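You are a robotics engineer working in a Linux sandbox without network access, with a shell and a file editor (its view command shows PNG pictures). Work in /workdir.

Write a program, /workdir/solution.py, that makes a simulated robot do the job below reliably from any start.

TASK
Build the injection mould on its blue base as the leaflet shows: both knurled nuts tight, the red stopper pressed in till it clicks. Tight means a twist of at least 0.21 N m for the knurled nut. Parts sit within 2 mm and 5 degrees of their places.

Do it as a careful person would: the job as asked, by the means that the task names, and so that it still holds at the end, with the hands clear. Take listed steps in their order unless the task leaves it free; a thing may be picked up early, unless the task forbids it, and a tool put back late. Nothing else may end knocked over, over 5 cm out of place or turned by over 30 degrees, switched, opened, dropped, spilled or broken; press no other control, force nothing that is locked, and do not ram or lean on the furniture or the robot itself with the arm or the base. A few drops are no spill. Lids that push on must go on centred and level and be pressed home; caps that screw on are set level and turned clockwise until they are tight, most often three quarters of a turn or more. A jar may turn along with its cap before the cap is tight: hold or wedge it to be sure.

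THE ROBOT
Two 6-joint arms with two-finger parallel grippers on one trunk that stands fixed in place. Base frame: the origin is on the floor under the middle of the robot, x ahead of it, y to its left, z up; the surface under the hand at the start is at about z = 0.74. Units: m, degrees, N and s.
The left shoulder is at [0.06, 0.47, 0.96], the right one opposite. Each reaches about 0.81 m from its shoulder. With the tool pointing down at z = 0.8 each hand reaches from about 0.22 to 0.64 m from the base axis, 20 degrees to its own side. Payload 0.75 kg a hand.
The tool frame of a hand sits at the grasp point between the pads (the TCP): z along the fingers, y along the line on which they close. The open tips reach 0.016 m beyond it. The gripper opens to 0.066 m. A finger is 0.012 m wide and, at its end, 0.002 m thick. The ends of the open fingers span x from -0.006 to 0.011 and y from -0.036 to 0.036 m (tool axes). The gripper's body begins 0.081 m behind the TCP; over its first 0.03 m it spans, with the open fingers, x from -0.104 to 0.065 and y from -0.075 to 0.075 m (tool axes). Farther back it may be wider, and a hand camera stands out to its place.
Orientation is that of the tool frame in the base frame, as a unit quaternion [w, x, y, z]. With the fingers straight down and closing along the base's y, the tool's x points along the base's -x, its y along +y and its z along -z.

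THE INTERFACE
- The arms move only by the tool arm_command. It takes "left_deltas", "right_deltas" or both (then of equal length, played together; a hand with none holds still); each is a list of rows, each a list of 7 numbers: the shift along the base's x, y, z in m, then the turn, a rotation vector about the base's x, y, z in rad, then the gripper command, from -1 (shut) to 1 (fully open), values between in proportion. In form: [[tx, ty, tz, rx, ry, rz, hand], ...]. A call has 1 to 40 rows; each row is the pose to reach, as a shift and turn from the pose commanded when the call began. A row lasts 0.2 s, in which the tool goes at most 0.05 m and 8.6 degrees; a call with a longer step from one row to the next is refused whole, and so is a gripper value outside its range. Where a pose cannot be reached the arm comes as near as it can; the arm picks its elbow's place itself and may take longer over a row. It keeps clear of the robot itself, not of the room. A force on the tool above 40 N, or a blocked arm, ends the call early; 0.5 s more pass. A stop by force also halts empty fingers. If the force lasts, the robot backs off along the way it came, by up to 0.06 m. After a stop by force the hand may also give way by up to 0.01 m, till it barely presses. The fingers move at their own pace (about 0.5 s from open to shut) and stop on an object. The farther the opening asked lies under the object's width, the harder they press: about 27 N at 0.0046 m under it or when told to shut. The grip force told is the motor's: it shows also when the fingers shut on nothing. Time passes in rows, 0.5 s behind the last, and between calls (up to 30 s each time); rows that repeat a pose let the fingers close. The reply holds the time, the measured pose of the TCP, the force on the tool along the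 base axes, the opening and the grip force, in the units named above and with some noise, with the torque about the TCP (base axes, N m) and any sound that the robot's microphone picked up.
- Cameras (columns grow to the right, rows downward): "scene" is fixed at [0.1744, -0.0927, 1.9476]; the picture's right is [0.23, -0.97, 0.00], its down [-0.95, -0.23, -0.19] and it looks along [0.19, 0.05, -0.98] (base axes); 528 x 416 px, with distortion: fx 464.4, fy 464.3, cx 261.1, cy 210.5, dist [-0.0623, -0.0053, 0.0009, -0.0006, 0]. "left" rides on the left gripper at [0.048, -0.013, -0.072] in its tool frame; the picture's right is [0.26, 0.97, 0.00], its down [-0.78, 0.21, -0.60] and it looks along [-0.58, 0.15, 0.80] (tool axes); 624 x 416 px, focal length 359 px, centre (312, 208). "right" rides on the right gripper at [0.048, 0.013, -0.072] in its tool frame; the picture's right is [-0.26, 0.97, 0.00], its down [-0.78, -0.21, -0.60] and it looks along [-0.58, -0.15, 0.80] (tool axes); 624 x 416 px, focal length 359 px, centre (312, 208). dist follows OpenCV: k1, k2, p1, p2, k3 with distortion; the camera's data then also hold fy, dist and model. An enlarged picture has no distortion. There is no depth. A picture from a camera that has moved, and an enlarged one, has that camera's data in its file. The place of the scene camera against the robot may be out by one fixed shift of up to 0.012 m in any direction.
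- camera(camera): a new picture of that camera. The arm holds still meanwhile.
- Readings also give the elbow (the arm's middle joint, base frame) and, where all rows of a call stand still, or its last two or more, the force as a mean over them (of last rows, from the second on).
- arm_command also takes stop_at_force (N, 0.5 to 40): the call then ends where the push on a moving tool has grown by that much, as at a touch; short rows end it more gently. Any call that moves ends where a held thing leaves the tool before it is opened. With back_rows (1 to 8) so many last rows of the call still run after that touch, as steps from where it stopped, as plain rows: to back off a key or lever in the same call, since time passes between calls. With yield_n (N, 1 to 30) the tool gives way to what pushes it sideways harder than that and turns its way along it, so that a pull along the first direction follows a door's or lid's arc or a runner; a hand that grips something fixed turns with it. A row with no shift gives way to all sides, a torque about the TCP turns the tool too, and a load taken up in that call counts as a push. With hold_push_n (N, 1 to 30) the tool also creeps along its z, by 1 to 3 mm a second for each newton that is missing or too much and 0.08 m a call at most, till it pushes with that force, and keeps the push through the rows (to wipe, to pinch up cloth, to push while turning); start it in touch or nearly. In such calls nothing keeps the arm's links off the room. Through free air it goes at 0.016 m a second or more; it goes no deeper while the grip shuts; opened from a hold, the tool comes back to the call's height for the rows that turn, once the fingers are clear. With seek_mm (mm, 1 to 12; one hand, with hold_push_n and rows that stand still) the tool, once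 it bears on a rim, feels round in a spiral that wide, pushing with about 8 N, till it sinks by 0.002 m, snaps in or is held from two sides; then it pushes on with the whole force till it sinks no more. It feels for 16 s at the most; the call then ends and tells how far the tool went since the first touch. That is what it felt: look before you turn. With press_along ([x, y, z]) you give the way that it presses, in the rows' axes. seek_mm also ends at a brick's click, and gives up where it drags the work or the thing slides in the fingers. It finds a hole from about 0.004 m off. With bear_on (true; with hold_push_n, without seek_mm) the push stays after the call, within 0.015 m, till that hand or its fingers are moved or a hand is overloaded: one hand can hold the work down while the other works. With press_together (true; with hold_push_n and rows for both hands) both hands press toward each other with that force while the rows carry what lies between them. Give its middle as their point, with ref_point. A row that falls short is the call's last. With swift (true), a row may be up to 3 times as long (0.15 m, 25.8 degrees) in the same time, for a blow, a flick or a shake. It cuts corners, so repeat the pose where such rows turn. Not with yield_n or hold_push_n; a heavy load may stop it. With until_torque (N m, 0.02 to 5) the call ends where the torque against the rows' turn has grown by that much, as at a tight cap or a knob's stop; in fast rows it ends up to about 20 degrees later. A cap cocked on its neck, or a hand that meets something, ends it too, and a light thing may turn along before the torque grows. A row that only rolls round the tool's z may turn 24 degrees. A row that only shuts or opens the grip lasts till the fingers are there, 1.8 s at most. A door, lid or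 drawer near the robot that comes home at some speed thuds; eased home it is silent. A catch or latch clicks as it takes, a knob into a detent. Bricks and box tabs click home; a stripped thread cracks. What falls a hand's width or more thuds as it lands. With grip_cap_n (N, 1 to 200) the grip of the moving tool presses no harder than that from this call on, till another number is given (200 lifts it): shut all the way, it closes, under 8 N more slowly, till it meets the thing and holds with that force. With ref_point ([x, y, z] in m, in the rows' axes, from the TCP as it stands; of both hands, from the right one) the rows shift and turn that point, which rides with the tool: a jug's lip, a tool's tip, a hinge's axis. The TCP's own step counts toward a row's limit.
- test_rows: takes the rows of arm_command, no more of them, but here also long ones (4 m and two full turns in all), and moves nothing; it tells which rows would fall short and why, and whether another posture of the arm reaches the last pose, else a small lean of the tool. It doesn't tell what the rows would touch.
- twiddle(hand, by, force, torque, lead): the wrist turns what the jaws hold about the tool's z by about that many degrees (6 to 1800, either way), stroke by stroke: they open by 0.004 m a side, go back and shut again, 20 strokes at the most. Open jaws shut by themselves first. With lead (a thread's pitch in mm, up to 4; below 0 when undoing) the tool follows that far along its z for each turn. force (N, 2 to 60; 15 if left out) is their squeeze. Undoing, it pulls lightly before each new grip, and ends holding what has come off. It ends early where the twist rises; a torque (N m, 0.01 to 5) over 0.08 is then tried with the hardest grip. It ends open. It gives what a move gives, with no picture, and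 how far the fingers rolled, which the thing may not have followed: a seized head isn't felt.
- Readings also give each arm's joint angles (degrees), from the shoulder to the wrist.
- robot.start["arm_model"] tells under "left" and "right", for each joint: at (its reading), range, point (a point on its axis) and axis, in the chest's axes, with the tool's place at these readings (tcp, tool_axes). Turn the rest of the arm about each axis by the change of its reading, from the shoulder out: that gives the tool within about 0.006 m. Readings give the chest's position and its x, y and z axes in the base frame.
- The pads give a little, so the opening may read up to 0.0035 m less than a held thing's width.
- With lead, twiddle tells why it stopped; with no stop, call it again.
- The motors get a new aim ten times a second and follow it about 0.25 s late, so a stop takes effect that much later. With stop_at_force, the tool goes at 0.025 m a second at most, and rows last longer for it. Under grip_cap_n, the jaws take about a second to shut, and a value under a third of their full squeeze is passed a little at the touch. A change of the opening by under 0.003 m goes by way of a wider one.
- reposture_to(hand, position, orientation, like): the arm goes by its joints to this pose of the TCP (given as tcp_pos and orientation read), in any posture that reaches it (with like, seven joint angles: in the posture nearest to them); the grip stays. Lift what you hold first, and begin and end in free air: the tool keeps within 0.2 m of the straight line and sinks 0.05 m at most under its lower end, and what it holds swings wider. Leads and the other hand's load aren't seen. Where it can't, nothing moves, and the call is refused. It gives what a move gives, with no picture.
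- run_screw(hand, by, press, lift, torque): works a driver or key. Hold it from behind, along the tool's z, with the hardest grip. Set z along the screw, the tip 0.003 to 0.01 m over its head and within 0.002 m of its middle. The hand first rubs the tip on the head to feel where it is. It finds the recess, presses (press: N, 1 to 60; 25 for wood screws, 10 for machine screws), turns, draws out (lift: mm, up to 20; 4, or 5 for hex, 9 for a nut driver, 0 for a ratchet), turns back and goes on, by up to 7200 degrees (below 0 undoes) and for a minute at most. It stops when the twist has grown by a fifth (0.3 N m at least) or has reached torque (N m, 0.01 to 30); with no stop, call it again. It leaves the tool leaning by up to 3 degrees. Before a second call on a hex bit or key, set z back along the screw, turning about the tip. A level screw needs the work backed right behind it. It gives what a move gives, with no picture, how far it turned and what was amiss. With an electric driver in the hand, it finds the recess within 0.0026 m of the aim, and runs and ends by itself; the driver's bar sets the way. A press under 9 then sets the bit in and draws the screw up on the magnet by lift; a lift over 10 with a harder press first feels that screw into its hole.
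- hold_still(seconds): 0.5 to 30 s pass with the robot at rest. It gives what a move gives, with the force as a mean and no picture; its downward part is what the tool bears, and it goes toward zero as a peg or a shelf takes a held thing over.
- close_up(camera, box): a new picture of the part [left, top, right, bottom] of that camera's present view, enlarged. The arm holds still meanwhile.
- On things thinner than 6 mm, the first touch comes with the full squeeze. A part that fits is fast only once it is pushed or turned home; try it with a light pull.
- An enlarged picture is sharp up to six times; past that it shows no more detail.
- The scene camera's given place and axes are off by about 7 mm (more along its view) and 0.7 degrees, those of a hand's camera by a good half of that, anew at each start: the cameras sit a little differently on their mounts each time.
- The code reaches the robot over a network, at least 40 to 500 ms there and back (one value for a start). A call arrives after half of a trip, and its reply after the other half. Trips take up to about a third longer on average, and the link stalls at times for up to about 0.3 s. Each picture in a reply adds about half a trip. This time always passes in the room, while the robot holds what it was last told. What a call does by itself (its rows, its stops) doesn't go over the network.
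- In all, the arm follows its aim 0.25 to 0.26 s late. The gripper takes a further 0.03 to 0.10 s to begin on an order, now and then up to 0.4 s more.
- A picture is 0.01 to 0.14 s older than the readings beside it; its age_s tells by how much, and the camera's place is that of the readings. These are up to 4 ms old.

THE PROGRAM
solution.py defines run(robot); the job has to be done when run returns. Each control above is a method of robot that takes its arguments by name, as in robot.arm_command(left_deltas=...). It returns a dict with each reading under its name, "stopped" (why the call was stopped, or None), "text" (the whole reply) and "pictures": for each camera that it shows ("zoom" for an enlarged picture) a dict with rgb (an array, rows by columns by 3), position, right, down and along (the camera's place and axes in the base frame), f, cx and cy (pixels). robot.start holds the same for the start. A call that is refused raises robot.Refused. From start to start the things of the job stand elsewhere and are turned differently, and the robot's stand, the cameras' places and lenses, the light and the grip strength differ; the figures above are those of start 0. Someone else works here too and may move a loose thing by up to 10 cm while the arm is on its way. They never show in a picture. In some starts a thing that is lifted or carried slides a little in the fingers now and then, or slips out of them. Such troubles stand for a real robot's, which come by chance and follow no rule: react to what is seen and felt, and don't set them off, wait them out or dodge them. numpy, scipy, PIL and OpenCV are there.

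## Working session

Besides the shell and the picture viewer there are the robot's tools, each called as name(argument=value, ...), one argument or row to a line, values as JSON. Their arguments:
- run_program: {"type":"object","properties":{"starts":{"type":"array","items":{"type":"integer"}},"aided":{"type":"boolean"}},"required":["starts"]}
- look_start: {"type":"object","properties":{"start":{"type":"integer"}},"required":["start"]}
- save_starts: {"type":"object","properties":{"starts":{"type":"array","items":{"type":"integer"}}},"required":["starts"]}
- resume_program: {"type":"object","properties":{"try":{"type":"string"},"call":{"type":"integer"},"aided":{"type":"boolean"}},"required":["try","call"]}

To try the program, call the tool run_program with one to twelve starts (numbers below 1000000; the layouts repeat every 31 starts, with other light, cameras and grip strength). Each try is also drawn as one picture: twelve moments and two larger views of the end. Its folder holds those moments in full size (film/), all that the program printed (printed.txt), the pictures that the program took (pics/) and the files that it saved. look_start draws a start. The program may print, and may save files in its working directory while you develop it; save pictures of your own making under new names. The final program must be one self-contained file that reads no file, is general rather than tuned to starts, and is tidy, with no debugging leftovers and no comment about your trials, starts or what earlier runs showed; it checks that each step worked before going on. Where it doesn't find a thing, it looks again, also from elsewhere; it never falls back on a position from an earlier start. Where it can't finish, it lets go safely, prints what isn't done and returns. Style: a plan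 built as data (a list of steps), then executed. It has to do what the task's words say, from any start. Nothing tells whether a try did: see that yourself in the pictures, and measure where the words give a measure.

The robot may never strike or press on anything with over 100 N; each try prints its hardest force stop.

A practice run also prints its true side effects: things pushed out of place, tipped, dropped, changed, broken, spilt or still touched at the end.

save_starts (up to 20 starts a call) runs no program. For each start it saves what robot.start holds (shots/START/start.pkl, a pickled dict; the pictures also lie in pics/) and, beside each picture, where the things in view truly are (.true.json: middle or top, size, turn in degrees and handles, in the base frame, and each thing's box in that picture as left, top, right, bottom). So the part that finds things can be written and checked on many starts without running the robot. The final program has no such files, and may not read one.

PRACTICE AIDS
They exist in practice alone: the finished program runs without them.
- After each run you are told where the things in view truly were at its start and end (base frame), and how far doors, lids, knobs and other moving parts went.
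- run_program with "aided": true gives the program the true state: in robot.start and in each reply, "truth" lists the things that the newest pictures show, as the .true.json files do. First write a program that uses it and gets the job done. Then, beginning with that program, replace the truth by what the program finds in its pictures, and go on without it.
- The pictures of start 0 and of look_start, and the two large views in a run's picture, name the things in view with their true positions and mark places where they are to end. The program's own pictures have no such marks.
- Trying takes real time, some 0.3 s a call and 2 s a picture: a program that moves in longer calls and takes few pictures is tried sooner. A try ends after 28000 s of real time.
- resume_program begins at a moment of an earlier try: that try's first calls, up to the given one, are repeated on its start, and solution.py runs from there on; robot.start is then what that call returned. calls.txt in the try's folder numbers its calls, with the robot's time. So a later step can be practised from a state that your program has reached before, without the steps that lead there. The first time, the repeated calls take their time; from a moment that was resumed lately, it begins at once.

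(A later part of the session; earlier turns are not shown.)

```bash
cd /workdir && cat src/d_kin.py src/e_parts.py src/h_arm.py src/k_steps.py
```

```text
# ---------------------------------------------------------------- the arm's geometry

DOWN = np.diag([-1.0, 1.0, -1.0])
TIP = np.array([2.5, 0, 16]) * MM  # the point between the fingertips in the tool's frame

# Cross sections of a finger from its tip backward: z, least and greatest x, inner and outer y (mm, tool axes).
FINGER = np.array([(16, -2.6, 7.5, 0, 2.1), (-30, -22, 17.5, 4, 22), (-40, -27, 26, 5, 26), (-54, -29, 26, 6, 29)])


def finger_section(row, width, side):
    z, back, front, inner, outer = row
    return np.array([(x, side * (width / 2 / MM + y), z) for x, y in ((back, inner), (front, inner), (front, outer), (back, outer))])


def finger_solids(width):
    shape = Shape()
    for side, k in itertools.product((-1, 1), (slice(0, 2), slice(1, 4))):
        shape.hull(np.vstack([finger_section(row, width, side) for row in FINGER[k]]))
    return shape


def finger_edges(width):
    shape = Shape()
    for side in (-1, 1):
        tip = np.array([2.5, side * width / 2 / MM, 16])
        near, far = tip + [4.93, side * 2.05, 0], tip - 4.93 * X
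        shape.line(near, near + [10.65, side * 20.7, -50], X, -X).line(far, far + [-17.05, side * 4.65, -50], X, -X)
        shape.line(tip + 4.93 * X, far, X, -X)
    return shape


def hand_turn(yaw, lean=0.0):
    """Fingers down, the camera behind them as seen along yaw; a positive lean swings the tips forward."""
    return rot(Z * yaw) @ rot(-Y * lean) @ DOWN


class Linkage:
    """An arm with a waist, a shoulder, an elbow and a ball wrist, and how far it truly lies off its readings."""

    SPREADS = np.r_[[4 * DEG] * 6, [0.5 * DEG] * 3]  # joint offsets; give of shoulder, elbow and wrist per N m

    def __init__(self, model, chest):
        points, axes, at = np.array(model["point"]) + chest, np.array(model["axis"]), np.array(model["at"]) * DEG
        self.side = np.sign(axes[0, 2])
        self.shoulder = points[1]
        self.upper, self.fore = norm(points[3] - points[1]), norm(points[5] - points[3])
        self.hand = norm(np.array(model["tcp"]) + chest - points[5])
        self.crook = np.arctan2((points[3] - points[1]) @ towards(self.side * at[0]), points[3, 2] - points[1, 2]) - at[1]
        self.limits = np.delete(np.array(model["range"]), 2, 0) * DEG
        self.errors = np.zeros(9)

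    def chain(self, q):
        """The tool's pose, and a point on and the direction of each joint's axis."""
        waist = rot(Z * q[0])
        elbow = self.shoulder + self.upper * waist @ [np.sin(q[1] + self.crook), 0, np.cos(q[1] + self.crook)]
        fore = waist @ rot(Y * (q[1] + q[2])) @ rot(Z * q[3])
        wrist = elbow + self.fore * fore[:, 2]
        tool = fore @ rot(Y * q[4]) @ rot(Z * q[5])
        return (pose(tool, wrist + self.hand * tool[:, 2]),
                np.array([self.shoulder, self.shoulder, elbow, wrist, wrist, wrist]),
                np.array([Z, waist[:, 1], waist[:, 1], fore[:, 2], fore[:, 1], tool[:, 2]]))

    def tool(self, q):
        return self.chain(q)[0]

    def jacobian(self, q, point=None):
        tool, points, axes = self.chain(q)
        return np.vstack([np.cross(axes, (tool[:3, 3] if point is None else point) - points).T, axes.T])

    def slack(self, tools):
        """How much farther the arm could stretch at these poses."""
        return self.upper + self.fore - np.linalg.norm(tools[..., :3, 3] - self.hand * tools[..., :3, 2] - self.shoulder, axis=-1)

    def angles(self, tools):
        """The joint angles, elbow up and wrist bent forward, for one pose or an array of them, or for as near as the arm reaches."""
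        x, y, z = np.moveaxis(tools[..., :3, 3] - self.hand * tools[..., :3, 2] - self.shoulder, -1, 0)
        bend = np.arccos(np.clip((x * x + y * y + z * z - self.upper ** 2 - self.fore ** 2) / (2 * self.upper * self.fore), -1, 0.965))
        lift = np.arctan2(np.hypot(x, y), z) - np.arctan2(self.fore * np.sin(bend), self.upper + self.fore * np.cos(bend))
        waist = np.arctan2(y, x)
        c, s, cp, sp = (f(a)[..., None] for a in (waist, lift + bend) for f in (np.cos, np.sin))
        out, left, up = c * tools[..., 0, :3] + s * tools[..., 1, :3], c * tools[..., 1, :3] - s * tools[..., 0, :3], tools[..., 2, :3]
        under, ahead = cp * out - sp * up, sp * out + cp * up
        return np.stack([waist, lift - self.crook, bend + self.crook, np.arctan2(left[..., 2], under[..., 2]),
                         np.arccos(np.clip(ahead[..., 2], -1, 1)), np.arctan2(ahead[..., 1], -ahead[..., 0])], -1)

    def torques(self, q, load=0.0):
        """What the weight of the links and of a load (kg) puts on each joint."""
        tool, points, axes = self.chain(q)
        masses = ((0.8, (points[1] + points[2]) / 2, 2), (0.75, (points[2] + points[3]) / 2, 3),
                  (0.8, carry(tool, [-0.02, 0, -0.115]), 6), (load, tool[:3, 3], 6))
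        levers = np.c_[axes[:, 1], -axes[:, 0]]
        return 9.8 * sum(mass * ((centre - points)[:, :2] * levers).sum(1) * (np.arange(6) < joints) for mass, centre, joints in masses)

    def bent(self, q, load=0.0):
        """How far each joint truly is from its reading."""
        return self.errors[:6] + self.errors[[6, 6, 7, 8, 8, 8]] * self.torques(q, load)

    def read(self, reply, hand):
        """The joint angles that agree best with both the joint and the pose readings."""
        q = np.delete(reply[hand + "_joint angles"], 2) * DEG * [self.side, 1, 1, self.side, 1, self.side]
        tool = pose(Rotation.from_quat(np.roll(reply[hand + "_orientation"], -1)).as_matrix(), reply[hand + "_tcp_pos"])
        weighted = self.jacobian(q).T @ stiffness(0.08, 0.08, 0.08, 0.05, 0.05, 0.05)
        return q + np.linalg.solve(weighted @ self.jacobian(q) + np.eye(6) / (0.03 * DEG) ** 2, weighted @ gap(tool, self.tool(q)))


# ---------------------------------------------------------------- the parts

class Kind:
    """A kind of part. Its frame lies in its middle, with x along the mould and z up; a fingertip fits into its hooks."""

    def __init__(self, name, paint, shape, reversible=False, hooks=()):
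        self.name, self.paint, self.reversible, self.hooks, self.round = name, paint, reversible, hooks, not shape.hulls
        heights = shape.edges[:, 2]
        self.shape = Shape().join(shape, shift(-Z * (heights.min() + heights.max()) / 2))
        self.points = self.shape.skin()
        self.size = np.ptp(self.points, axis=0)
        self.plate, self.mass = self.size[0] > 0.08, 2600 * self.size.prod()
        self.spins = np.array([pose(rot(Z * angle * DEG)) for angle in range(0, 360, 15 if self.round else 180)])
        self.flips = np.array([np.eye(4), pose(rot(np.pi * X))][:1 + reversible])

    def like(self, frame, other):
        """Of the poses in which the part looks as it does at frame, the one nearest to the other pose."""
        frames = (frame @ self.flips[:, None] @ self.spins).reshape(-1, 4, 4)
        frame = frames[(frames[:, :3, :3] * other[:3, :3]).sum((1, 2)).argmax()]
        return pose(rot(swing(other[:3, 2], frame[:3, 2])) @ other[:3, :3], frame[:3, 3]) if self.round else frame

    def resting(self, turn, place):
        """The pose with that turn in which the part's lowest point is level with the place."""
        return pose(turn, place - Z * (self.points @ turn[2]).min())


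def tube(outer, inner, height, chamfer, inner_chamfer):
    return Shape().rod(outer, 0, height, (chamfer, chamfer)).holes(MIDDLE, inner, height, 0, inner_chamfer)


MIDDLE = pair(0)
PILLAR = 12 * MM
BASE = Kind("mould base", "blue", Shape().block(178.6, 99.3, 15.8, (0, 0, 1.8)).rod(12, 18, 105, (None, None), pair(58))
            .rod(7.95, 109, 126, (None, 1.1), pair(58)).rod(6, 18, 60, (None, 1), pair(34))
            .rod(6, 18, 27, (None, 1), pair(58, 19)).hull([(x, y, z) for x, y in pair(87, 47) for z in (0, 2)]))
SPACER = Kind("spacer block", "black", Shape().block(26, 55.9, 42.8).holes(MIDDLE, 13.4, 42.8, 0).holes(pair(0, 19), 7.3, 42.8, 0), True)
EJECTOR = Kind("ejector plate", "red", Shape().block(86, 49.9, 10).holes(pair(34), 7.3, 10, 0).holes(pair(17), 13.4, 10))
PIN = Kind("ejector pin", "steel", Shape().rod(11.8, 0, 4, (0.6, 0)).rod(6, 4, 63, (None, 1)))
RETAINER = Kind("retainer plate", "yellow", Shape().block(86, 50, 9).holes(pair(34) + pair(17), 6.9, 9, 0), True)
SPRING = Kind("return spring", "green", Shape().rod(13.55, 0.8, 22.2).holes(MIDDLE, 8.5, 22.2, 0.8), True)
CORE = Kind("core plate", "steel", Shape().block(142, 56, 16).holes(pair(58), 12.6, 16, 0).holes(pair(17), 22.6, 16)
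            .holes(pair(17), 7, None, 0), hooks=(-17, 17))
INSERT = Kind("core insert", "orange", tube(22.05, 7.1, 18, 1.2, 1), True)
CAVITY = Kind("cavity plate", "steel", Shape().block(142, 56, 20).holes(pair(58), 18.6, 20, 0).holes(MIDDLE, 10.7, 20)
              .holes(pair(17), 23, None, 0), hooks=(-58, 58))
BUSH = Kind("guide bush", "yellow", tube(17.55, 13.3, 31, 0.9, 0), True)
TOP = Kind("top plate", "blue", Shape().block(142, 56, 12).holes(pair(58), 19, 12, 0).holes(MIDDLE, 11, 12, 0), True, (-58, 58))
NUT = Kind("knurled nut", "steel", tube(27.8, 8.6, 14, 1, 0.6), True)
SPRUE = Kind("sprue bush", "steel", Shape().rod(9.6, 0, 19, (1, None)).rod(24, 19, 32, (0, 1)).holes(MIDDLE, 5.4, 32, None, 1))
RING = Kind("locating ring", "black", tube(44, 24.8, 10, 1, 1), True)
STOPPER = Kind("dust stopper", "red", Shape().rod(5, 0, 7.2, (0.8, None)).rod(15.6, 7.2, 20, (0.9, 0.9)))
KINDS = (BASE, CORE, CAVITY, TOP, EJECTOR, RETAINER, SPACER, RING, INSERT, BUSH, STOPPER, SPRING, NUT, SPRUE, PIN)
TWINS = (SPACER, INSERT, BUSH, SPRING, NUT, PIN)


# ---------------------------------------------------------------- moving an arm

OPEN = 66 * MM
ROW = (47 * MM, 8.2 * DEG)  # how far the tool may shift and turn in one row


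class Trouble(Exception):
    """A step did not go as planned."""


class Arm:
    """Moves an arm along paths of joint readings, leading its soft joints by their droop and friction."""

    SPRINGS = np.array([43, 265, 227, 78, 37, 10.4])                 # N m for each radian that a joint lies off its aim
    FRICTION = np.array([0.32, 0.13, 0.44, 0.11, 0.08, 0.31]) * DEG  # how far a joint trails its aim
    BINDING = np.array([0, 0.108, 0, 0, 0, 0]) * DEG                 # and how much farther for each N m on it
    BORNE = np.array([0, 0.21, 0.41, 0, 0.7, 0])                     # the share of the links' weight that causes no droop

    def __init__(self, robot, hand):
        self.robot, self.hand, self.sight = robot, hand, Sight(robot.start, hand)
        self.linkage = self.sight.linkage
        self.rest = pose(hand_turn(0), self.linkage.shoulder + [0.2, 0, 0.07])
        self.opening, self.heard = OPEN, ""
        self.held, self.grip, self.girth = None, None, None  # the kind of part in the hand, its pose in the tool's frame, its width
        self.read(robot.start)
        self.origin = self.tool[:3, 3]  # where the last move began

    @property
    def load(self):
        return self.held.mass if self.held else 0.0

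    @property
    def tool(self):
        return self.sight.tool(self.q, self.load)

    @property
    def carried(self):
        return self.tool @ self.grip

    @property
    def cargo(self):
        """Points on the held part, in the tool's frame."""
        return carry(self.grip, self.held.points[::2]) if self.held else np.zeros((0, 3))

    def angles(self, tool):
        return self.sight.readings_for(tool, self.load)

    def read(self, reply, aim=None):
        """Takes in the reply to a move. One that was stopped leaves the arm adrift: its aim is only roughly known."""
        self.reply, self.q, self.width = reply, self.linkage.read(reply, self.hand), reply[self.hand + "_grip_width"]
        self.aim, self.adrift = (self.q, True) if aim is None or reply["stopped"] else (aim, self.adrift)
        self.heard += "".join(line for line in reply.get("text", "").splitlines() if line.startswith("heard"))

    def reposture(self, q):
        """Goes there by the joints, after which the commanded pose is known."""
        tool, side = self.linkage.tool(q), self.linkage.side
        self.read(self.robot.reposture_to(
            hand=self.hand, position=tool[:3, 3].tolist(), orientation=np.roll(Rotation.from_matrix(tool[:3, :3]).as_quat(), 1).tolist(),
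            like=np.insert(q * [side, 1, 1, side, 1, side] / DEG, 2, 0).tolist()))
        self.aim, self.adrift = q, False

    def lead(self, path):
        """The aims that make the joints pass through the readings of the path, and a last one to settle on."""
        aims = []
        for step, q in zip(np.diff([self.q, *path], axis=0).round(6), path):
            torques = self.linkage.torques(q, self.load) - self.BORNE * self.linkage.torques(q)
            aims.append(q + (self.FRICTION + self.BINDING * np.abs(torques)) * np.sign(step) - torques / self.SPRINGS)
        return aims + aims[-1:]

    def follow(self, path):
        self.origin = self.tool[:3, 3]
        drive({self: self.lead(path)})
        note("    follow", self.hand, len(path), "miss", (gap(self.linkage.tool(self.q), self.linkage.tool(path[-1]))[:3] / MM).round(1), (self.q - path[-1]) / DEG, "F", self.reply[self.hand + "_ft_force"], "w %.1f" % (self.width / MM), self.reply.get("heard", ""))
        if self.has_lost():
            raise Trouble(f"the {self.held.name} slipped out of the fingers")

    def has_lost(self):
        return self.held is not None and self.width < max(0.5 * self.girth, self.girth - 6 * MM)

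    def line(self, start, end):
        """The readings along the straight way between two poses."""
        return np.array([self.angles(nudge(start, share * gap(end, start))) for share in np.linspace(0, 1, 9)])

    def glide(self, goal, speed=0.5):
        """Goes straight to a pose. Sticky joints that need hardly move are left at rest, and the wrist makes up for them."""
        path = self.line(self.tool, goal)
        idle = np.abs(path - self.q).max(0) < np.array([0.13, 0.1, 0.4, 0, 0, 0.25]) * DEG
        weighted = np.sqrt(stiffness(0.1, 0.1, 0.3, 1, 1, 1)) @ self.linkage.jacobian(path[-1])
        path[:, ~idle] += (path - self.q)[:, idle] @ (np.linalg.pinv(weighted[:, ~idle]) @ weighted[:, idle]).T
        path[:, idle] = self.q[idle]
        self.follow(self.timed(path, speed))

    def bring(self, frame, speed=0.5):
        """Takes the held part straight to a pose."""
        self.glide(frame @ inv(self.grip), speed)

    def settle(self, goal, tolerance, reach=0.0):
        """Aims at a pose again and again until the tool, and what is within reach of it, lies over its place."""
        for slack in np.linspace(1, 1.6, 14):
            self.glide(goal, 0.3)
            miss = gap(self.tool, goal)
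            if norm(miss[:2]) + 0.7 * reach * abs(miss[5]) < slack * tolerance:
                break
        note("   settled", slack, miss / np.repeat([MM, DEG], 3))

    def rise(self, height):
        self.glide(shift(height * Z) @ self.tool)
        self.moor()

    def moor(self):
        if self.adrift:
            self.reposture(self.lead([self.q])[0])

    def timed(self, path, speed=1.0):
        """Spreads rows along a path so that the tool starts and stops gently."""
        tools = [self.linkage.tool(q) for q in path]
        steps = np.array([gap(a, b) for a, b in zip(tools[1:], tools)])
        efforts = np.max([np.linalg.norm(steps[:, :3], axis=1) / ((0.03 if self.held else 0.036) * speed),
                          np.linalg.norm(steps[:, 3:], axis=1) / (7 * DEG * speed), np.abs(np.diff(path, axis=0))[:, :3].max(1) / (7 * DEG)], 0)
        passed = np.r_[0, np.cumsum(efforts + 1e-6)]
        for count in itertools.count(1):
            rows = np.arange(count)
            paces = np.minimum(np.minimum(0.3 * (rows + 1), 0.06 * (count - rows) ** 2), 1)
            if paces.sum() >= passed[-1]:
                return list(np.transpose([np.interp(np.cumsum(paces) / paces.sum(), passed / passed[-1], joint) for joint in np.transpose(path)]))

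    def bear_down(self, force):
        """Presses straight down with about that force (N) on what the tool rests on."""
        give = self.linkage.jacobian(self.q).T @ [0, 0, -force, 0, 0, 0] / self.SPRINGS
        self.follow([self.q + share * give for share in np.linspace(0, 1, 3 + int(force / 2))[1:]])

    def roll(self, angle, pace, **limit):
        """Turns the last joint alone to that reading, by at most pace a row; tells whether it was stopped on the way."""
        axis, way = self.linkage.tool(self.aim)[:3, 2], angle - self.aim[5]
        rows = [self.row(np.r_[0, 0, 0, turn * axis]) for turn in np.linspace(0, way, int(abs(way) / pace) + 2)[1:]]
        self.read(self.robot.arm_command(**{self.hand + "_deltas": rows}, **limit), np.r_[self.aim[:5], angle])
        note("    roll %d" % (angle / DEG), "at %.1f" % (self.q[5] / DEG), self.reply[self.hand + "_moment"], self.reply[self.hand + "_ft_force"], "w %.1f" % (self.width / MM), self.tool[:3, 3] / MM, self.reply["stopped"], self.heard)
        return bool(self.reply["stopped"])

    def twist(self, torque):
        """Strains the wrist clockwise against what the fingers hold, and eases off; tells whether it bore that torque."""
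        borne = False
        for _ in range(12):
            if not borne and self.q[5] < self.linkage.limits[5, 1] - 8 * DEG:
                self.roll(self.q[5] + 1.35 * torque / self.SPRINGS[5], DEG)
                borne = self.reply[self.hand + "_moment"][2] > torque
        self.roll(self.q[5], 2 * DEG)
        return borne

    def row(self, way):
        return [*way.round(7).tolist(), float(2 * self.opening / OPEN - 1)]

    def set_jaws(self, opening):
        if self.opening != min(opening, OPEN):
            self.opening = min(opening, OPEN)
            drive({self: [self.aim]})

    def shoot(self, box=None):
        if box is None:
            return Shot(self.robot.camera(camera=self.hand)["pictures"][self.hand], self.q, self.width)
        return Shot(self.robot.close_up(camera=self.hand, box=[int(edge) for edge in box])["pictures"]["zoom"], self.q, self.width)

    def look(self, box=None):
        return self.sight.view(self.shoot(box), self.load)


def drive(aims):
    """Plays equally many aims of one arm or both, in as many calls as it takes."""
    arms, moments = list(aims), []
    for before, after in itertools.pairwise(np.array([[arm.aim for arm in arms], *zip(*aims.values())])):
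        steps = np.array([gap(arm.linkage.tool(b), arm.linkage.tool(a)) for arm, a, b in zip(arms, before, after)])
        rows = int((np.linalg.norm(steps.reshape(-1, 2, 3), axis=2) / ROW).max()) + 1
        moments += list(np.linspace(before, after, rows + 1)[1:])
    while moments:
        ways = np.array([[gap(arm.linkage.tool(aim), arm.linkage.tool(arm.aim)) for arm, aim in zip(arms, moment)] for moment in moments[:40]])
        count = np.argmax(np.r_[np.linalg.norm(ways[..., 3:], axis=2).max(1) > 150 * DEG, True])
        reply = arms[0].robot.arm_command(**{arm.hand + "_deltas": [arm.row(way) for way in ways[:count, k]] for k, arm in enumerate(arms)})
        for arm, aim in zip(arms, moments[count - 1]):
            arm.read(reply, aim)
        if reply["stopped"]:
            raise Trouble("the arm was stopped: " + reply["stopped"])
        moments = moments[count:]


class Seat(namedtuple("Seat", "kind x z gates mates", defaults=[None])):
    """Where a part belongs (mm along the mould, and of its underside over the table), the heights at which it
    has to slip over or into something on its way down, and the kind of part whose place it must follow."""

    @property
    def frame(self):
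        return self.kind.resting(np.eye(3), np.array([self.x * MM, 0, self.z * MM + BASE.points[:, 2].min()]))

    def stations(self, base):
        """The seat, and places just over it from which a part that is well guided slides home by itself."""
        return [Station(shift(Z * short * MM) @ base @ self.frame @ self.kind.flips, (self.gates[0] + 8 - self.z - short) * MM, 0.4 * short,
                        (3 if self.kind is NUT else 62) * DEG)
                for short in (0, 3, 6, 9) if short <= max(0, self.gates[-1] - self.z - 15)]
```

```bash
cd /workdir && cat src/l_look.py src/m_hand.py
```

```text
# ---------------------------------------------------------------- looking

# Poses from which an arm surveys the bench: ahead of and inward from its shoulder, height, inward yaw, lean.
SURVEY = ((0.27, 0.02, 1.03, 0, -20), (0.27, 0.20, 1.03, 0, -20), (0.30, 0.34, 1.03, 0, -20), (0.24, 0.40, 1.03, 10, -12),
          (0.36, 0.42, 1.0, 20, 5), (0.38, 0.27, 0.98, -70, 0), (0.45, 0.22, 1.0, 0, -3), (0.46, 0.0, 1.0, 0, -7),
          (0.42, -0.03, 0.98, 80, -10))
MOULD_PRIOR = stiffness(4, 4, 1.5, 0.3, 0.3, 1)


class Watcher:
    """Moves the arms about, and keeps what is known of the bench up to date by their cameras."""

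    def __init__(self, robot):
        self.robot, self.arms, self.scene = robot, [], None
        self.asides = itertools.cycle((0, 0.04, -0.04, 0.02, -0.02))  # each survey looks from other places

    def survey(self):
        """Each arm's shots of the whole bench."""
        shots, aside = [[], []], next(self.asides)
        for arm, own in zip(self.arms, shots):
            side, foot = arm.linkage.side, arm.linkage.shoulder * [1, 1, 0]
            arm.opening = OPEN
            for x, y, z, yaw, lean in SURVEY:
                tool = pose(hand_turn(side * (yaw * DEG - 8 * aside), lean * DEG), foot + [x, side * (y - aside), z])
                arm.follow(arm.timed(arm.line(arm.tool, tool)))
                own.append(arm.shoot())
            arm.follow(arm.timed(arm.line(arm.tool, arm.rest)))
        return shots

    def search_survey(self, shots):
        views = [anchored(arm.sight.view(shot), self.scene.bench) for arm, own in zip(self.arms, shots) for shot in own]
        self.scene.search(views, list(self.scene.missing))

    def take_stock(self):
        """Calibrates arms and cameras on the trays, and finds the parts."""
        self.arms, self.scene = [Arm(self.robot, "left"), Arm(self.robot, "right")], None
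        for arm in self.arms[::-1]:
            arm.reposture(arm.angles(arm.rest))
        shots = self.survey()
        bench = calibrate([arm.sight for arm in self.arms], shots)
        if bench is None:
            raise Trouble("the trays were not made out")
        self.scene = Scene(bench, find_leaflet([arm.sight.view(shot) for arm, own in zip(self.arms, shots) for shot in own], bench.frame))
        self.search_survey(shots)
        if self.scene.missing:
            self.search_survey([first + second for first, second in zip(shots, self.survey())])

    def need(self, kind):
        """Looks over the whole bench again unless the base, or a loose part of that kind, is known."""
        def known():
            return not self.scene.lacks(kind) or any(part.kind is kind for part in self.scene.loose)

        if not known():
            self.park()
            self.search_survey(self.survey())
        if not known():
            raise Trouble(f"the {kind.name} was not found")

    def look_down(self, place, turn, distance):
        """Looks at a place with the nearer arm, from about that far (degrees) round it."""
        arm = min(self.arms, key=lambda arm: norm(place - arm.linkage.shoulder) + 0.1 * norm(place - arm.tool[:3, 3]))
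        eye, outward = arm.sight.mount[:3, 3], heading(place - arm.linkage.shoulder)
        turns, leans = np.mgrid[-105:106:15, -15:31:5].reshape(2, -1)
        tools = np.array([pose(hand_turn(outward + a * DEG, b * DEG), place) for a, b in zip(turns, leans)])
        tools = tools @ shift(distance * unit(eye - 0.03 * Z) - eye)
        costs = tool_costs(arm, tools, OPEN, 0, self.scene.relief()) + np.abs(turns - turn) / 50
        self.park(arm)
        if costs.min() < NEVER:
            self.travel(arm, tools[costs.argmin()], OPEN)
        return arm

    def look_for(self, part):
        """Looks from three sides about the place where a part went missing."""
        place, views, part.frame = np.r_[part.frame[:2, 3], TABLE + 0.01], [], None
        for turn, least in ((0, None), (75, SURE), (-75, LIKELY)):
            if part in self.scene.missing:
                views.append(anchored(self.look_down(place, turn, 0.32).look(), self.scene.bench))
                if least:
                    self.scene.search(views, [part], least)

    def travel(self, arm, goal, opening=None):
        """Takes the tool to a pose over all that is in the way; the fingers open on the way if there is room for it."""
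        relief = self.scene.relief()
        if opening is not None and relief.clearance(arm.tool, finger_points(OPEN), 30) > 0.003:
            arm.opening = min(opening, OPEN)
        arm.follow(way_to(arm, goal, relief))
        if opening is not None:
            arm.set_jaws(opening)

    def park(self, but=None):
        for arm in self.arms:
            if arm is not but and norm(gap(arm.tool, arm.rest)[:3]) > 0.03:
                self.travel(arm, arm.sight.tool(np.r_[arm.angles(arm.rest)[:5], np.clip(arm.q[5], -0.8, 0.8)]))

    def foreseen(self, arm, q):
        """A view with the geometry that the camera has at those readings."""
        return arm.sight.view(Shot(self.robot.start["pictures"][arm.hand], q, arm.width), arm.load)

    def close_view(self, arm, points, border=0.015):
        """A picture enlarged around the points."""
        whole = self.foreseen(arm, arm.q)
        pixels = whole.pixels(points)
        size = np.ptp(pixels, axis=0) + 2 * border * whole.focal / norm(points.mean(0) - whole.eye)
        share = max(*(size / whole.size), 0.25)
        if share > 0.75:
            return arm.look()
        corner = np.clip((pixels.min(0) + pixels.max(0) - share * whole.size) / 2, 0, (1 - share) * whole.size)
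        return arm.look(np.r_[corner, corner + share * whole.size])

    def clear_of_things(self, arm, tool, relief=None):
        """The pose, raised as far as it takes to keep the hand and what it holds well off everything."""
        points = np.vstack([arm.cargo, finger_points(round(arm.width, 3)), body_points(arm.linkage.side)])
        return shift(Z * max(0.014 - (relief or self.scene.relief()).clearance(tool, points, 6), 0)) @ tool

    def vantage(self, arm, over, point):
        """A pose near over from which the camera, past the held part, tells best where a point of the mould is."""
        scene, options = self.scene, []
        mould, relief = scene.mould(), scene.relief()
        lever = np.c_[np.eye(3), skew(scene.base[:3, 3] - point)] * np.array([[1], [1], [0.3]])
        for aside in np.vstack([0 * X, 0.025 * spokes(8), 0.05 * spokes(8), 0.075 * spokes(8)]):
            tool = self.clear_of_things(arm, shift(aside) @ over, relief)
            if not options or tool_costs(arm, tool, 0, 0) < NEVER:
                trace = Trace(self.foreseen(arm, arm.angles(tool)), mould, scene.base, [(arm.held.shape, tool @ arm.grip)])
                slopes = trace.slopes(scene.base)
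                spread = np.trace(lever @ np.linalg.solve(slopes.T * trace.weight @ slopes / 6 + MOULD_PRIOR, lever.T))
                options.append((spread + (0.006 * norm(gap(tool, over))) ** 2 + (0.3 * MM) ** 2 * aside.any(), tool))
        note("  vantage", options[0][0] ** 0.5 / MM, min(o[0] for o in options) ** 0.5 / MM, gap(min(options, key=lambda option: option[0])[1], over)[:3] / MM)
        return min(options, key=lambda option: option[0])[1]

    def confirm(self, arm, part, spread=0.008):
        """Looks at a loose part from nearby and sets its pose right."""
        kind, scene, view = part.kind, self.scene, arm.look()
        screens = nearby(scene.things(part), part.frame[:3, 3], 0.15)
        tilt = 0.7 if np.abs(part.frame[2, :3]).max() > 0.9995 else 4
        found = locate(kind.shape, part.frame, view, stiffness(5, 5, 1, tilt, tilt, 5), spread, screens)
        standing_pin = kind is PIN and part.frame[2, 2] > 0.9  # it mirrors its surroundings, so only its outline tells
        merit = found.score if standing_pin else merit_of(kind, found, [view], Relief(scene.floors + screens))
        note("  confirm", kind.name, merit, gap(found.frame, part.frame) / np.repeat([MM, DEG], 3), view=view.frame, items=[(kind.name, found.frame)])
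        if merit < (0.3 if part.fresh or standing_pin else 0.45):
            scene.lose(part)
            raise Trouble(f"the {kind.name} is not where it was")
        part.frame = found.frame

    def check_grip(self, arm):
        """Looks how the part lies in the fingers; tells whether it could be made out."""
        kind, turn = arm.held, np.kron(np.eye(2), arm.tool[:3, :3])
        view, prior = self.close_view(arm, carry(arm.carried, kind.points)), turn @ stiffness(2, 0.5, 1.5, 1.5, 6, 1.5) @ turn.T
        screens = [(self.scene.mould().pegs(), self.scene.base)]
        fits = [locate(kind.shape, arm.carried, view, prior, 0.005, screens)]
        if fits[0].score < 0.62 or norm(gap(fits[0].frame, arm.carried) * [1, 1, 1, 0.04, 0.04, 0.04]) > 2 * MM:
            for sunk, turned in itertools.product((0, 5, 10), (0, -10, 10, -25, 25)):
                guess = shift(-sunk * MM * Z) @ arm.tool @ about(0.7 * TIP, Y * turned * DEG) @ arm.grip
                found = locate(kind.shape, guess, view, prior, 0.005, screens, 1)
                fits.append(found._replace(score=found.score - 0.03))
        found = max(fits, key=lambda f: f.score)
        note("  grip", kind.name, found.score, gap(inv(arm.tool) @ found.frame, arm.grip) / np.repeat([MM, DEG], 3), view=view.frame, items=[(kind.name, found.frame)])
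        if found.score > 0.35:
            arm.grip = inv(arm.tool) @ found.frame
        return found.score > 0.35

    def sight_mould(self, arm, screens=(), slightly=False):
        """Sets the mould's pose right by a new picture, which it gives back."""
        scene, view = self.scene, arm.look()
        screens = [(arm.held.shape, arm.carried)] if arm.held else screens
        if slightly:
            found = fit(scene.mould(), scene.base, [view], stiffness(0.5, 0.5, 0.3, 0.1, 0.1, 0.2), None, screens, (6, 4, 3))
        else:
            found = locate(scene.mould(), scene.standing(), view, MOULD_PRIOR, 0.008, screens)
        note("  mould", found.score, found.support, gap(found.frame, scene.base if slightly else scene.standing()) / np.repeat([MM, DEG], 3), view=view.frame, items=[("mould base", found.frame)] + [(s.kind.name, found.frame @ f) for s, f in scene.fitted.items()])
        if found.score > 0.35:
            scene.base = found.frame
        elif not slightly:
            scene.lose(Part(BASE, scene.base))
            raise Trouble("the mould is not where it was")
        return view


# ---------------------------------------------------------------- handling

def between_pads(kind, frame):
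    """A part's pose in the tool's frame once the closing fingers have centred it and set it square."""
    if kind.round and abs(frame[1, 2]) < 0.7:
        turn = swing(frame[:3, 2], frame[:3, 2] * [1, 0, 1])
    else:
        across = frame[:3, np.abs(frame[1, :3]).argmax()]
        turn = swing(across, Y * across[1])
    return pose(rot(turn) @ frame[:3, :3], frame[:3, 3] * [1, 0, 1])


def top_of(kind, frame):
    return carry(frame, kind.points)[:, 2].max()


class Handler(Watcher):
    """Takes, puts down and drags things."""

    def approach(self, arm, part, tool, opening):
        """Looks at a part from over a pose, and goes down to that pose as the part truly lies."""
        kind, before = part.kind, part.frame
        up, depth = unit(Z - tool[:3, 1] * tool[2, 1]), top_of(kind, before) - carry(tool, TIP)[2]
        self.park(arm)
        self.travel(arm, shift(up * (depth + 0.022)) @ tool, opening or OPEN)
        self.confirm(arm, part)
        change = gap(part.frame, before)
        if norm(change[:3]) > 0.006 or norm(change[3:]) > 6 * DEG:
            raise Trouble(f"the {kind.name} has moved")
        tool, arm.opening = part.frame @ inv(before) @ tool, min(opening, OPEN)
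        arm.settle(shift(up * (depth + 0.006)) @ tool, 2 * MM)
        for _ in range(2):
            arm.glide(tool, 0.25)
            if gap(arm.tool, tool)[2] < 1.8 * MM:
                return
            tool = shift(-MM * Z) @ tool
        if gap(arm.tool, tool)[2] > 2 * MM + max(3 * MM, 0.35 * depth):
            raise Trouble(f"the fingers did not get down at the {kind.name}")

    def pick(self, part, move):
        arm, kind = move.arm, part.kind
        self.approach(arm, part, move.pick, move.girth + PLAY)
        grip = between_pads(kind, inv(arm.tool) @ part.frame)
        arm.set_jaws(0)
        note("  gripped", kind.name, arm.width / MM, "of", move.girth / MM, arm.reply[arm.hand + "_grasp_force"])
        if not -4.5 * MM < arm.width - move.girth < 2 * MM:
            self.scene.lose(part)
            arm.set_jaws(move.girth + PLAY)
            raise Trouble(f"the fingers missed the {kind.name}")
        self.scene.loose.remove(part)
        arm.held, arm.grip, arm.girth = kind, grip, move.girth

    def open_hand(self, arm, frame):
        """Lets go of the held part, which should come to rest at that pose."""
        self.scene.loose.append(Part(arm.held, frame))
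        arm.held = None
        arm.set_jaws(arm.girth + PLAY)
        return self.scene.loose[-1]

    def withdraw(self, arm, part):
        arm.set_jaws(arm.girth + PLAY)
        arm.rise(top_of(part.kind, part.frame) - carry(arm.tool, TIP)[2] + 0.024)
        return part

    def release(self, arm, frame):
        return self.withdraw(arm, self.open_hand(arm, frame))

    def put_down(self, arm, frame):
        self.travel(arm, shift(0.03 * Z) @ frame @ inv(arm.grip))
        self.check_grip(arm)
        if tool_costs(arm, shift(3 * MM * Z) @ frame[None] @ inv(arm.grip), arm.girth, 0, self.scene.relief(), 70 * DEG)[0] >= NEVER:
            frame = arm.held.resting(arm.carried[:3, :3], np.r_[frame[:2, 3], carry(frame, arm.held.points)[:, 2].min()])
        arm.bring(shift(0.006 * Z) @ frame)
        arm.bring(shift(-0.0015 * Z) @ frame, 0.12)
        self.confirm(arm, self.release(arm, frame))

    def shift_part(self, part, zone):
        """Puts a part somewhere outside a zone; tells whether there was a way to."""
        scene = self.scene
        stations = [Station(part.frame[None], 0.03, 0)] + free_stations(part.kind, scene.bench.frame, scene.relief(part, [zone]))
        move = route(self.arms, part.kind, stations, range(1, len(stations)), scene.relief(part))
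        if move:
            self.pick(part, move)
            self.put_down(move.arm, move.frame)
        return move is not None

    def drag_plate(self, part):
        """Draws a plate by one of its holes to where it can be grasped; tells whether there was a way to."""
        drag = drag_for(self.arms, part.kind, part.frame, self.scene.bench.frame, self.scene.relief(part))
        if drag:
            arm, start, end, frame = drag
            self.approach(arm, part, start, 0)
            before, part.frame = part.frame, frame
            arm.glide(end, 0.2)
            arm.glide(shift(gap(end, arm.tool)[:3] * [0.8, 0.8, 0]) @ end, 0.2)
            arm.follow([arm.q])
            note("  dragged", gap(end, start)[:3] / MM, gap(arm.tool, end)[:3] / MM, gap(frame, before)[5] / DEG)
            arm.glide(shift(0.01 * Z - 0.025 * arm.tool[:3, 2]) @ arm.tool)
            part.fresh = False
            self.scene.lose(part)
            self.look_for(part)
        return drag is not None

    def free_part(self, part):
        """Makes a part easier to grasp; tells whether there was a way to."""
        around = Shape().rod(part.kind.size.max() / MM + 100, 0, 30), shift(part.frame[:3, 3])
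        others = sorted(self.scene.loose, key=lambda other: norm(gap(other.frame, part.frame)[:3]))[1:]
        near = [other for other in others if nearby([(other.kind.shape, other.frame)], part.frame[:3, 3], part.kind.size.max() / 2 + 0.04)]
        return self.drag_plate(part) or any(self.shift_part(other, around) for other in near)

    def draw_base(self):
        """Clears a lane and draws the base by its pillars to where both arms reach it with upright hands."""
        scene = self.scene
        self.need(BASE)
        site = None if scene.placed else scene.best_site(self.arms)
        note("site", None if site is None else site[:3, 3] / MM, "from", scene.base[:3, 3] / MM) if not scene.placed else 0
        if site is not None and any(self.shift_part(part, scene.lane(site)) for part in scene.in_lane(site)):
            return
        if site is not None and all(pillar_hold(arm, scene.standing(), site, scene.relief()) is not None for arm in self.arms):
            holds = {arm: pillar_hold(arm, scene.standing(), site, scene.relief()) for arm in self.arms}
            self.park()
            self.tow({arm: self.grasp_pillar(arm, hold) for arm, hold in holds.items()}, site)
            for arm in self.arms:
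                arm.set_jaws(PILLAR + 6 * MM + PLAY)
                arm.glide(shift(0.03 * Z - 0.03 * arm.tool[:3, 2]) @ arm.tool)
            self.sight_mould(arm)
            if norm(gap(scene.base, site)[:2]) > 0.012:
                raise Trouble("the base did not get to its site")
        scene.placed = True

    def grasp_pillar(self, arm, hold):
        """Takes hold of a pillar at about that pose against the base; gives the pose that came of it."""
        scene = self.scene
        self.travel(arm, shift(0.03 * Z) @ scene.base @ hold @ shift(-0.03 * Z), PILLAR + 6 * MM + PLAY)
        self.sight_mould(arm)
        arm.glide(scene.base @ hold)
        arm.set_jaws(0)
        if abs(arm.width - PILLAR) > 4 * MM:
            raise Trouble("the fingers missed the pillar")
        return inv(scene.standing()) @ arm.tool

    def tow(self, holds, site):
        start, self.scene.base = self.scene.standing(), site
        way = gap(site, start)
        count = int(norm(way[:3]) / 0.012 + norm(way[3:]) / (4 * DEG)) + 4
        shares = (1 - np.cos(np.pi * np.arange(1, count + 1) / count)) / 2
        drive({arm: arm.lead([arm.angles(nudge(start, share * way) @ hold) for share in shares]) for arm, hold in holds.items()})
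        for _ in range(3):
            lags = {arm: np.clip(gap(site @ hold, arm.tool)[:3], -0.012, 0.012) * [1, 1, 0] for arm, hold in holds.items()}
            note("  lags", *[lag / MM for lag in lags.values()], *[arm.reply[arm.hand + "_ft_force"] for arm in holds])
            if max(map(norm, lags.values())) < 0.004:
                break
            drive({arm: [arm.linkage.angles(shift(share * lag) @ arm.linkage.tool(arm.aim)) for share in (0.3, 0.6, 0.9, 0.9)]
                   for arm, lag in lags.items()})
        drive({arm: arm.lead([arm.q] * 2) for arm in holds})

    def recover(self):
        """After a trouble: frees and lifts the hands, puts down what they hold, and looks for what has gone missing."""
        scene = self.scene
        for arm in self.arms:
            if arm.has_lost():
                back = arm.origin - arm.tool[:3, 3]
                scene.lose(Part(arm.held, shift(unit(back) * min(0.1, 0.7 * norm(back))) @ arm.carried))
                arm.held = None
            if not arm.held and arm.opening < arm.width - 2 * MM:
                arm.set_jaws(arm.width + PLAY)
            if arm.adrift or scene.relief().clearance(arm.tool, finger_points(round(arm.width, 3)), 12) < 0.01:
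                arm.rise(0.025)
        for arm in self.arms:
            if arm.held:
                stations = free_stations(arm.held, scene.bench.frame, scene.relief())
                frame = cheapest_pose(arm, stations, scene.relief())
                if frame is None:
                    frame = min((station.frames[0] for station in stations), key=lambda frame: norm(gap(frame, arm.rest)[:3]))
                    frame = arm.held.resting(arm.carried[:3, :3], np.r_[frame[:2, 3], carry(frame, arm.held.points)[:, 2].min()])
                self.put_down(arm, frame)
        for part in list(scene.missing):
            if part.frame is not None:
                self.look_for(part)
```

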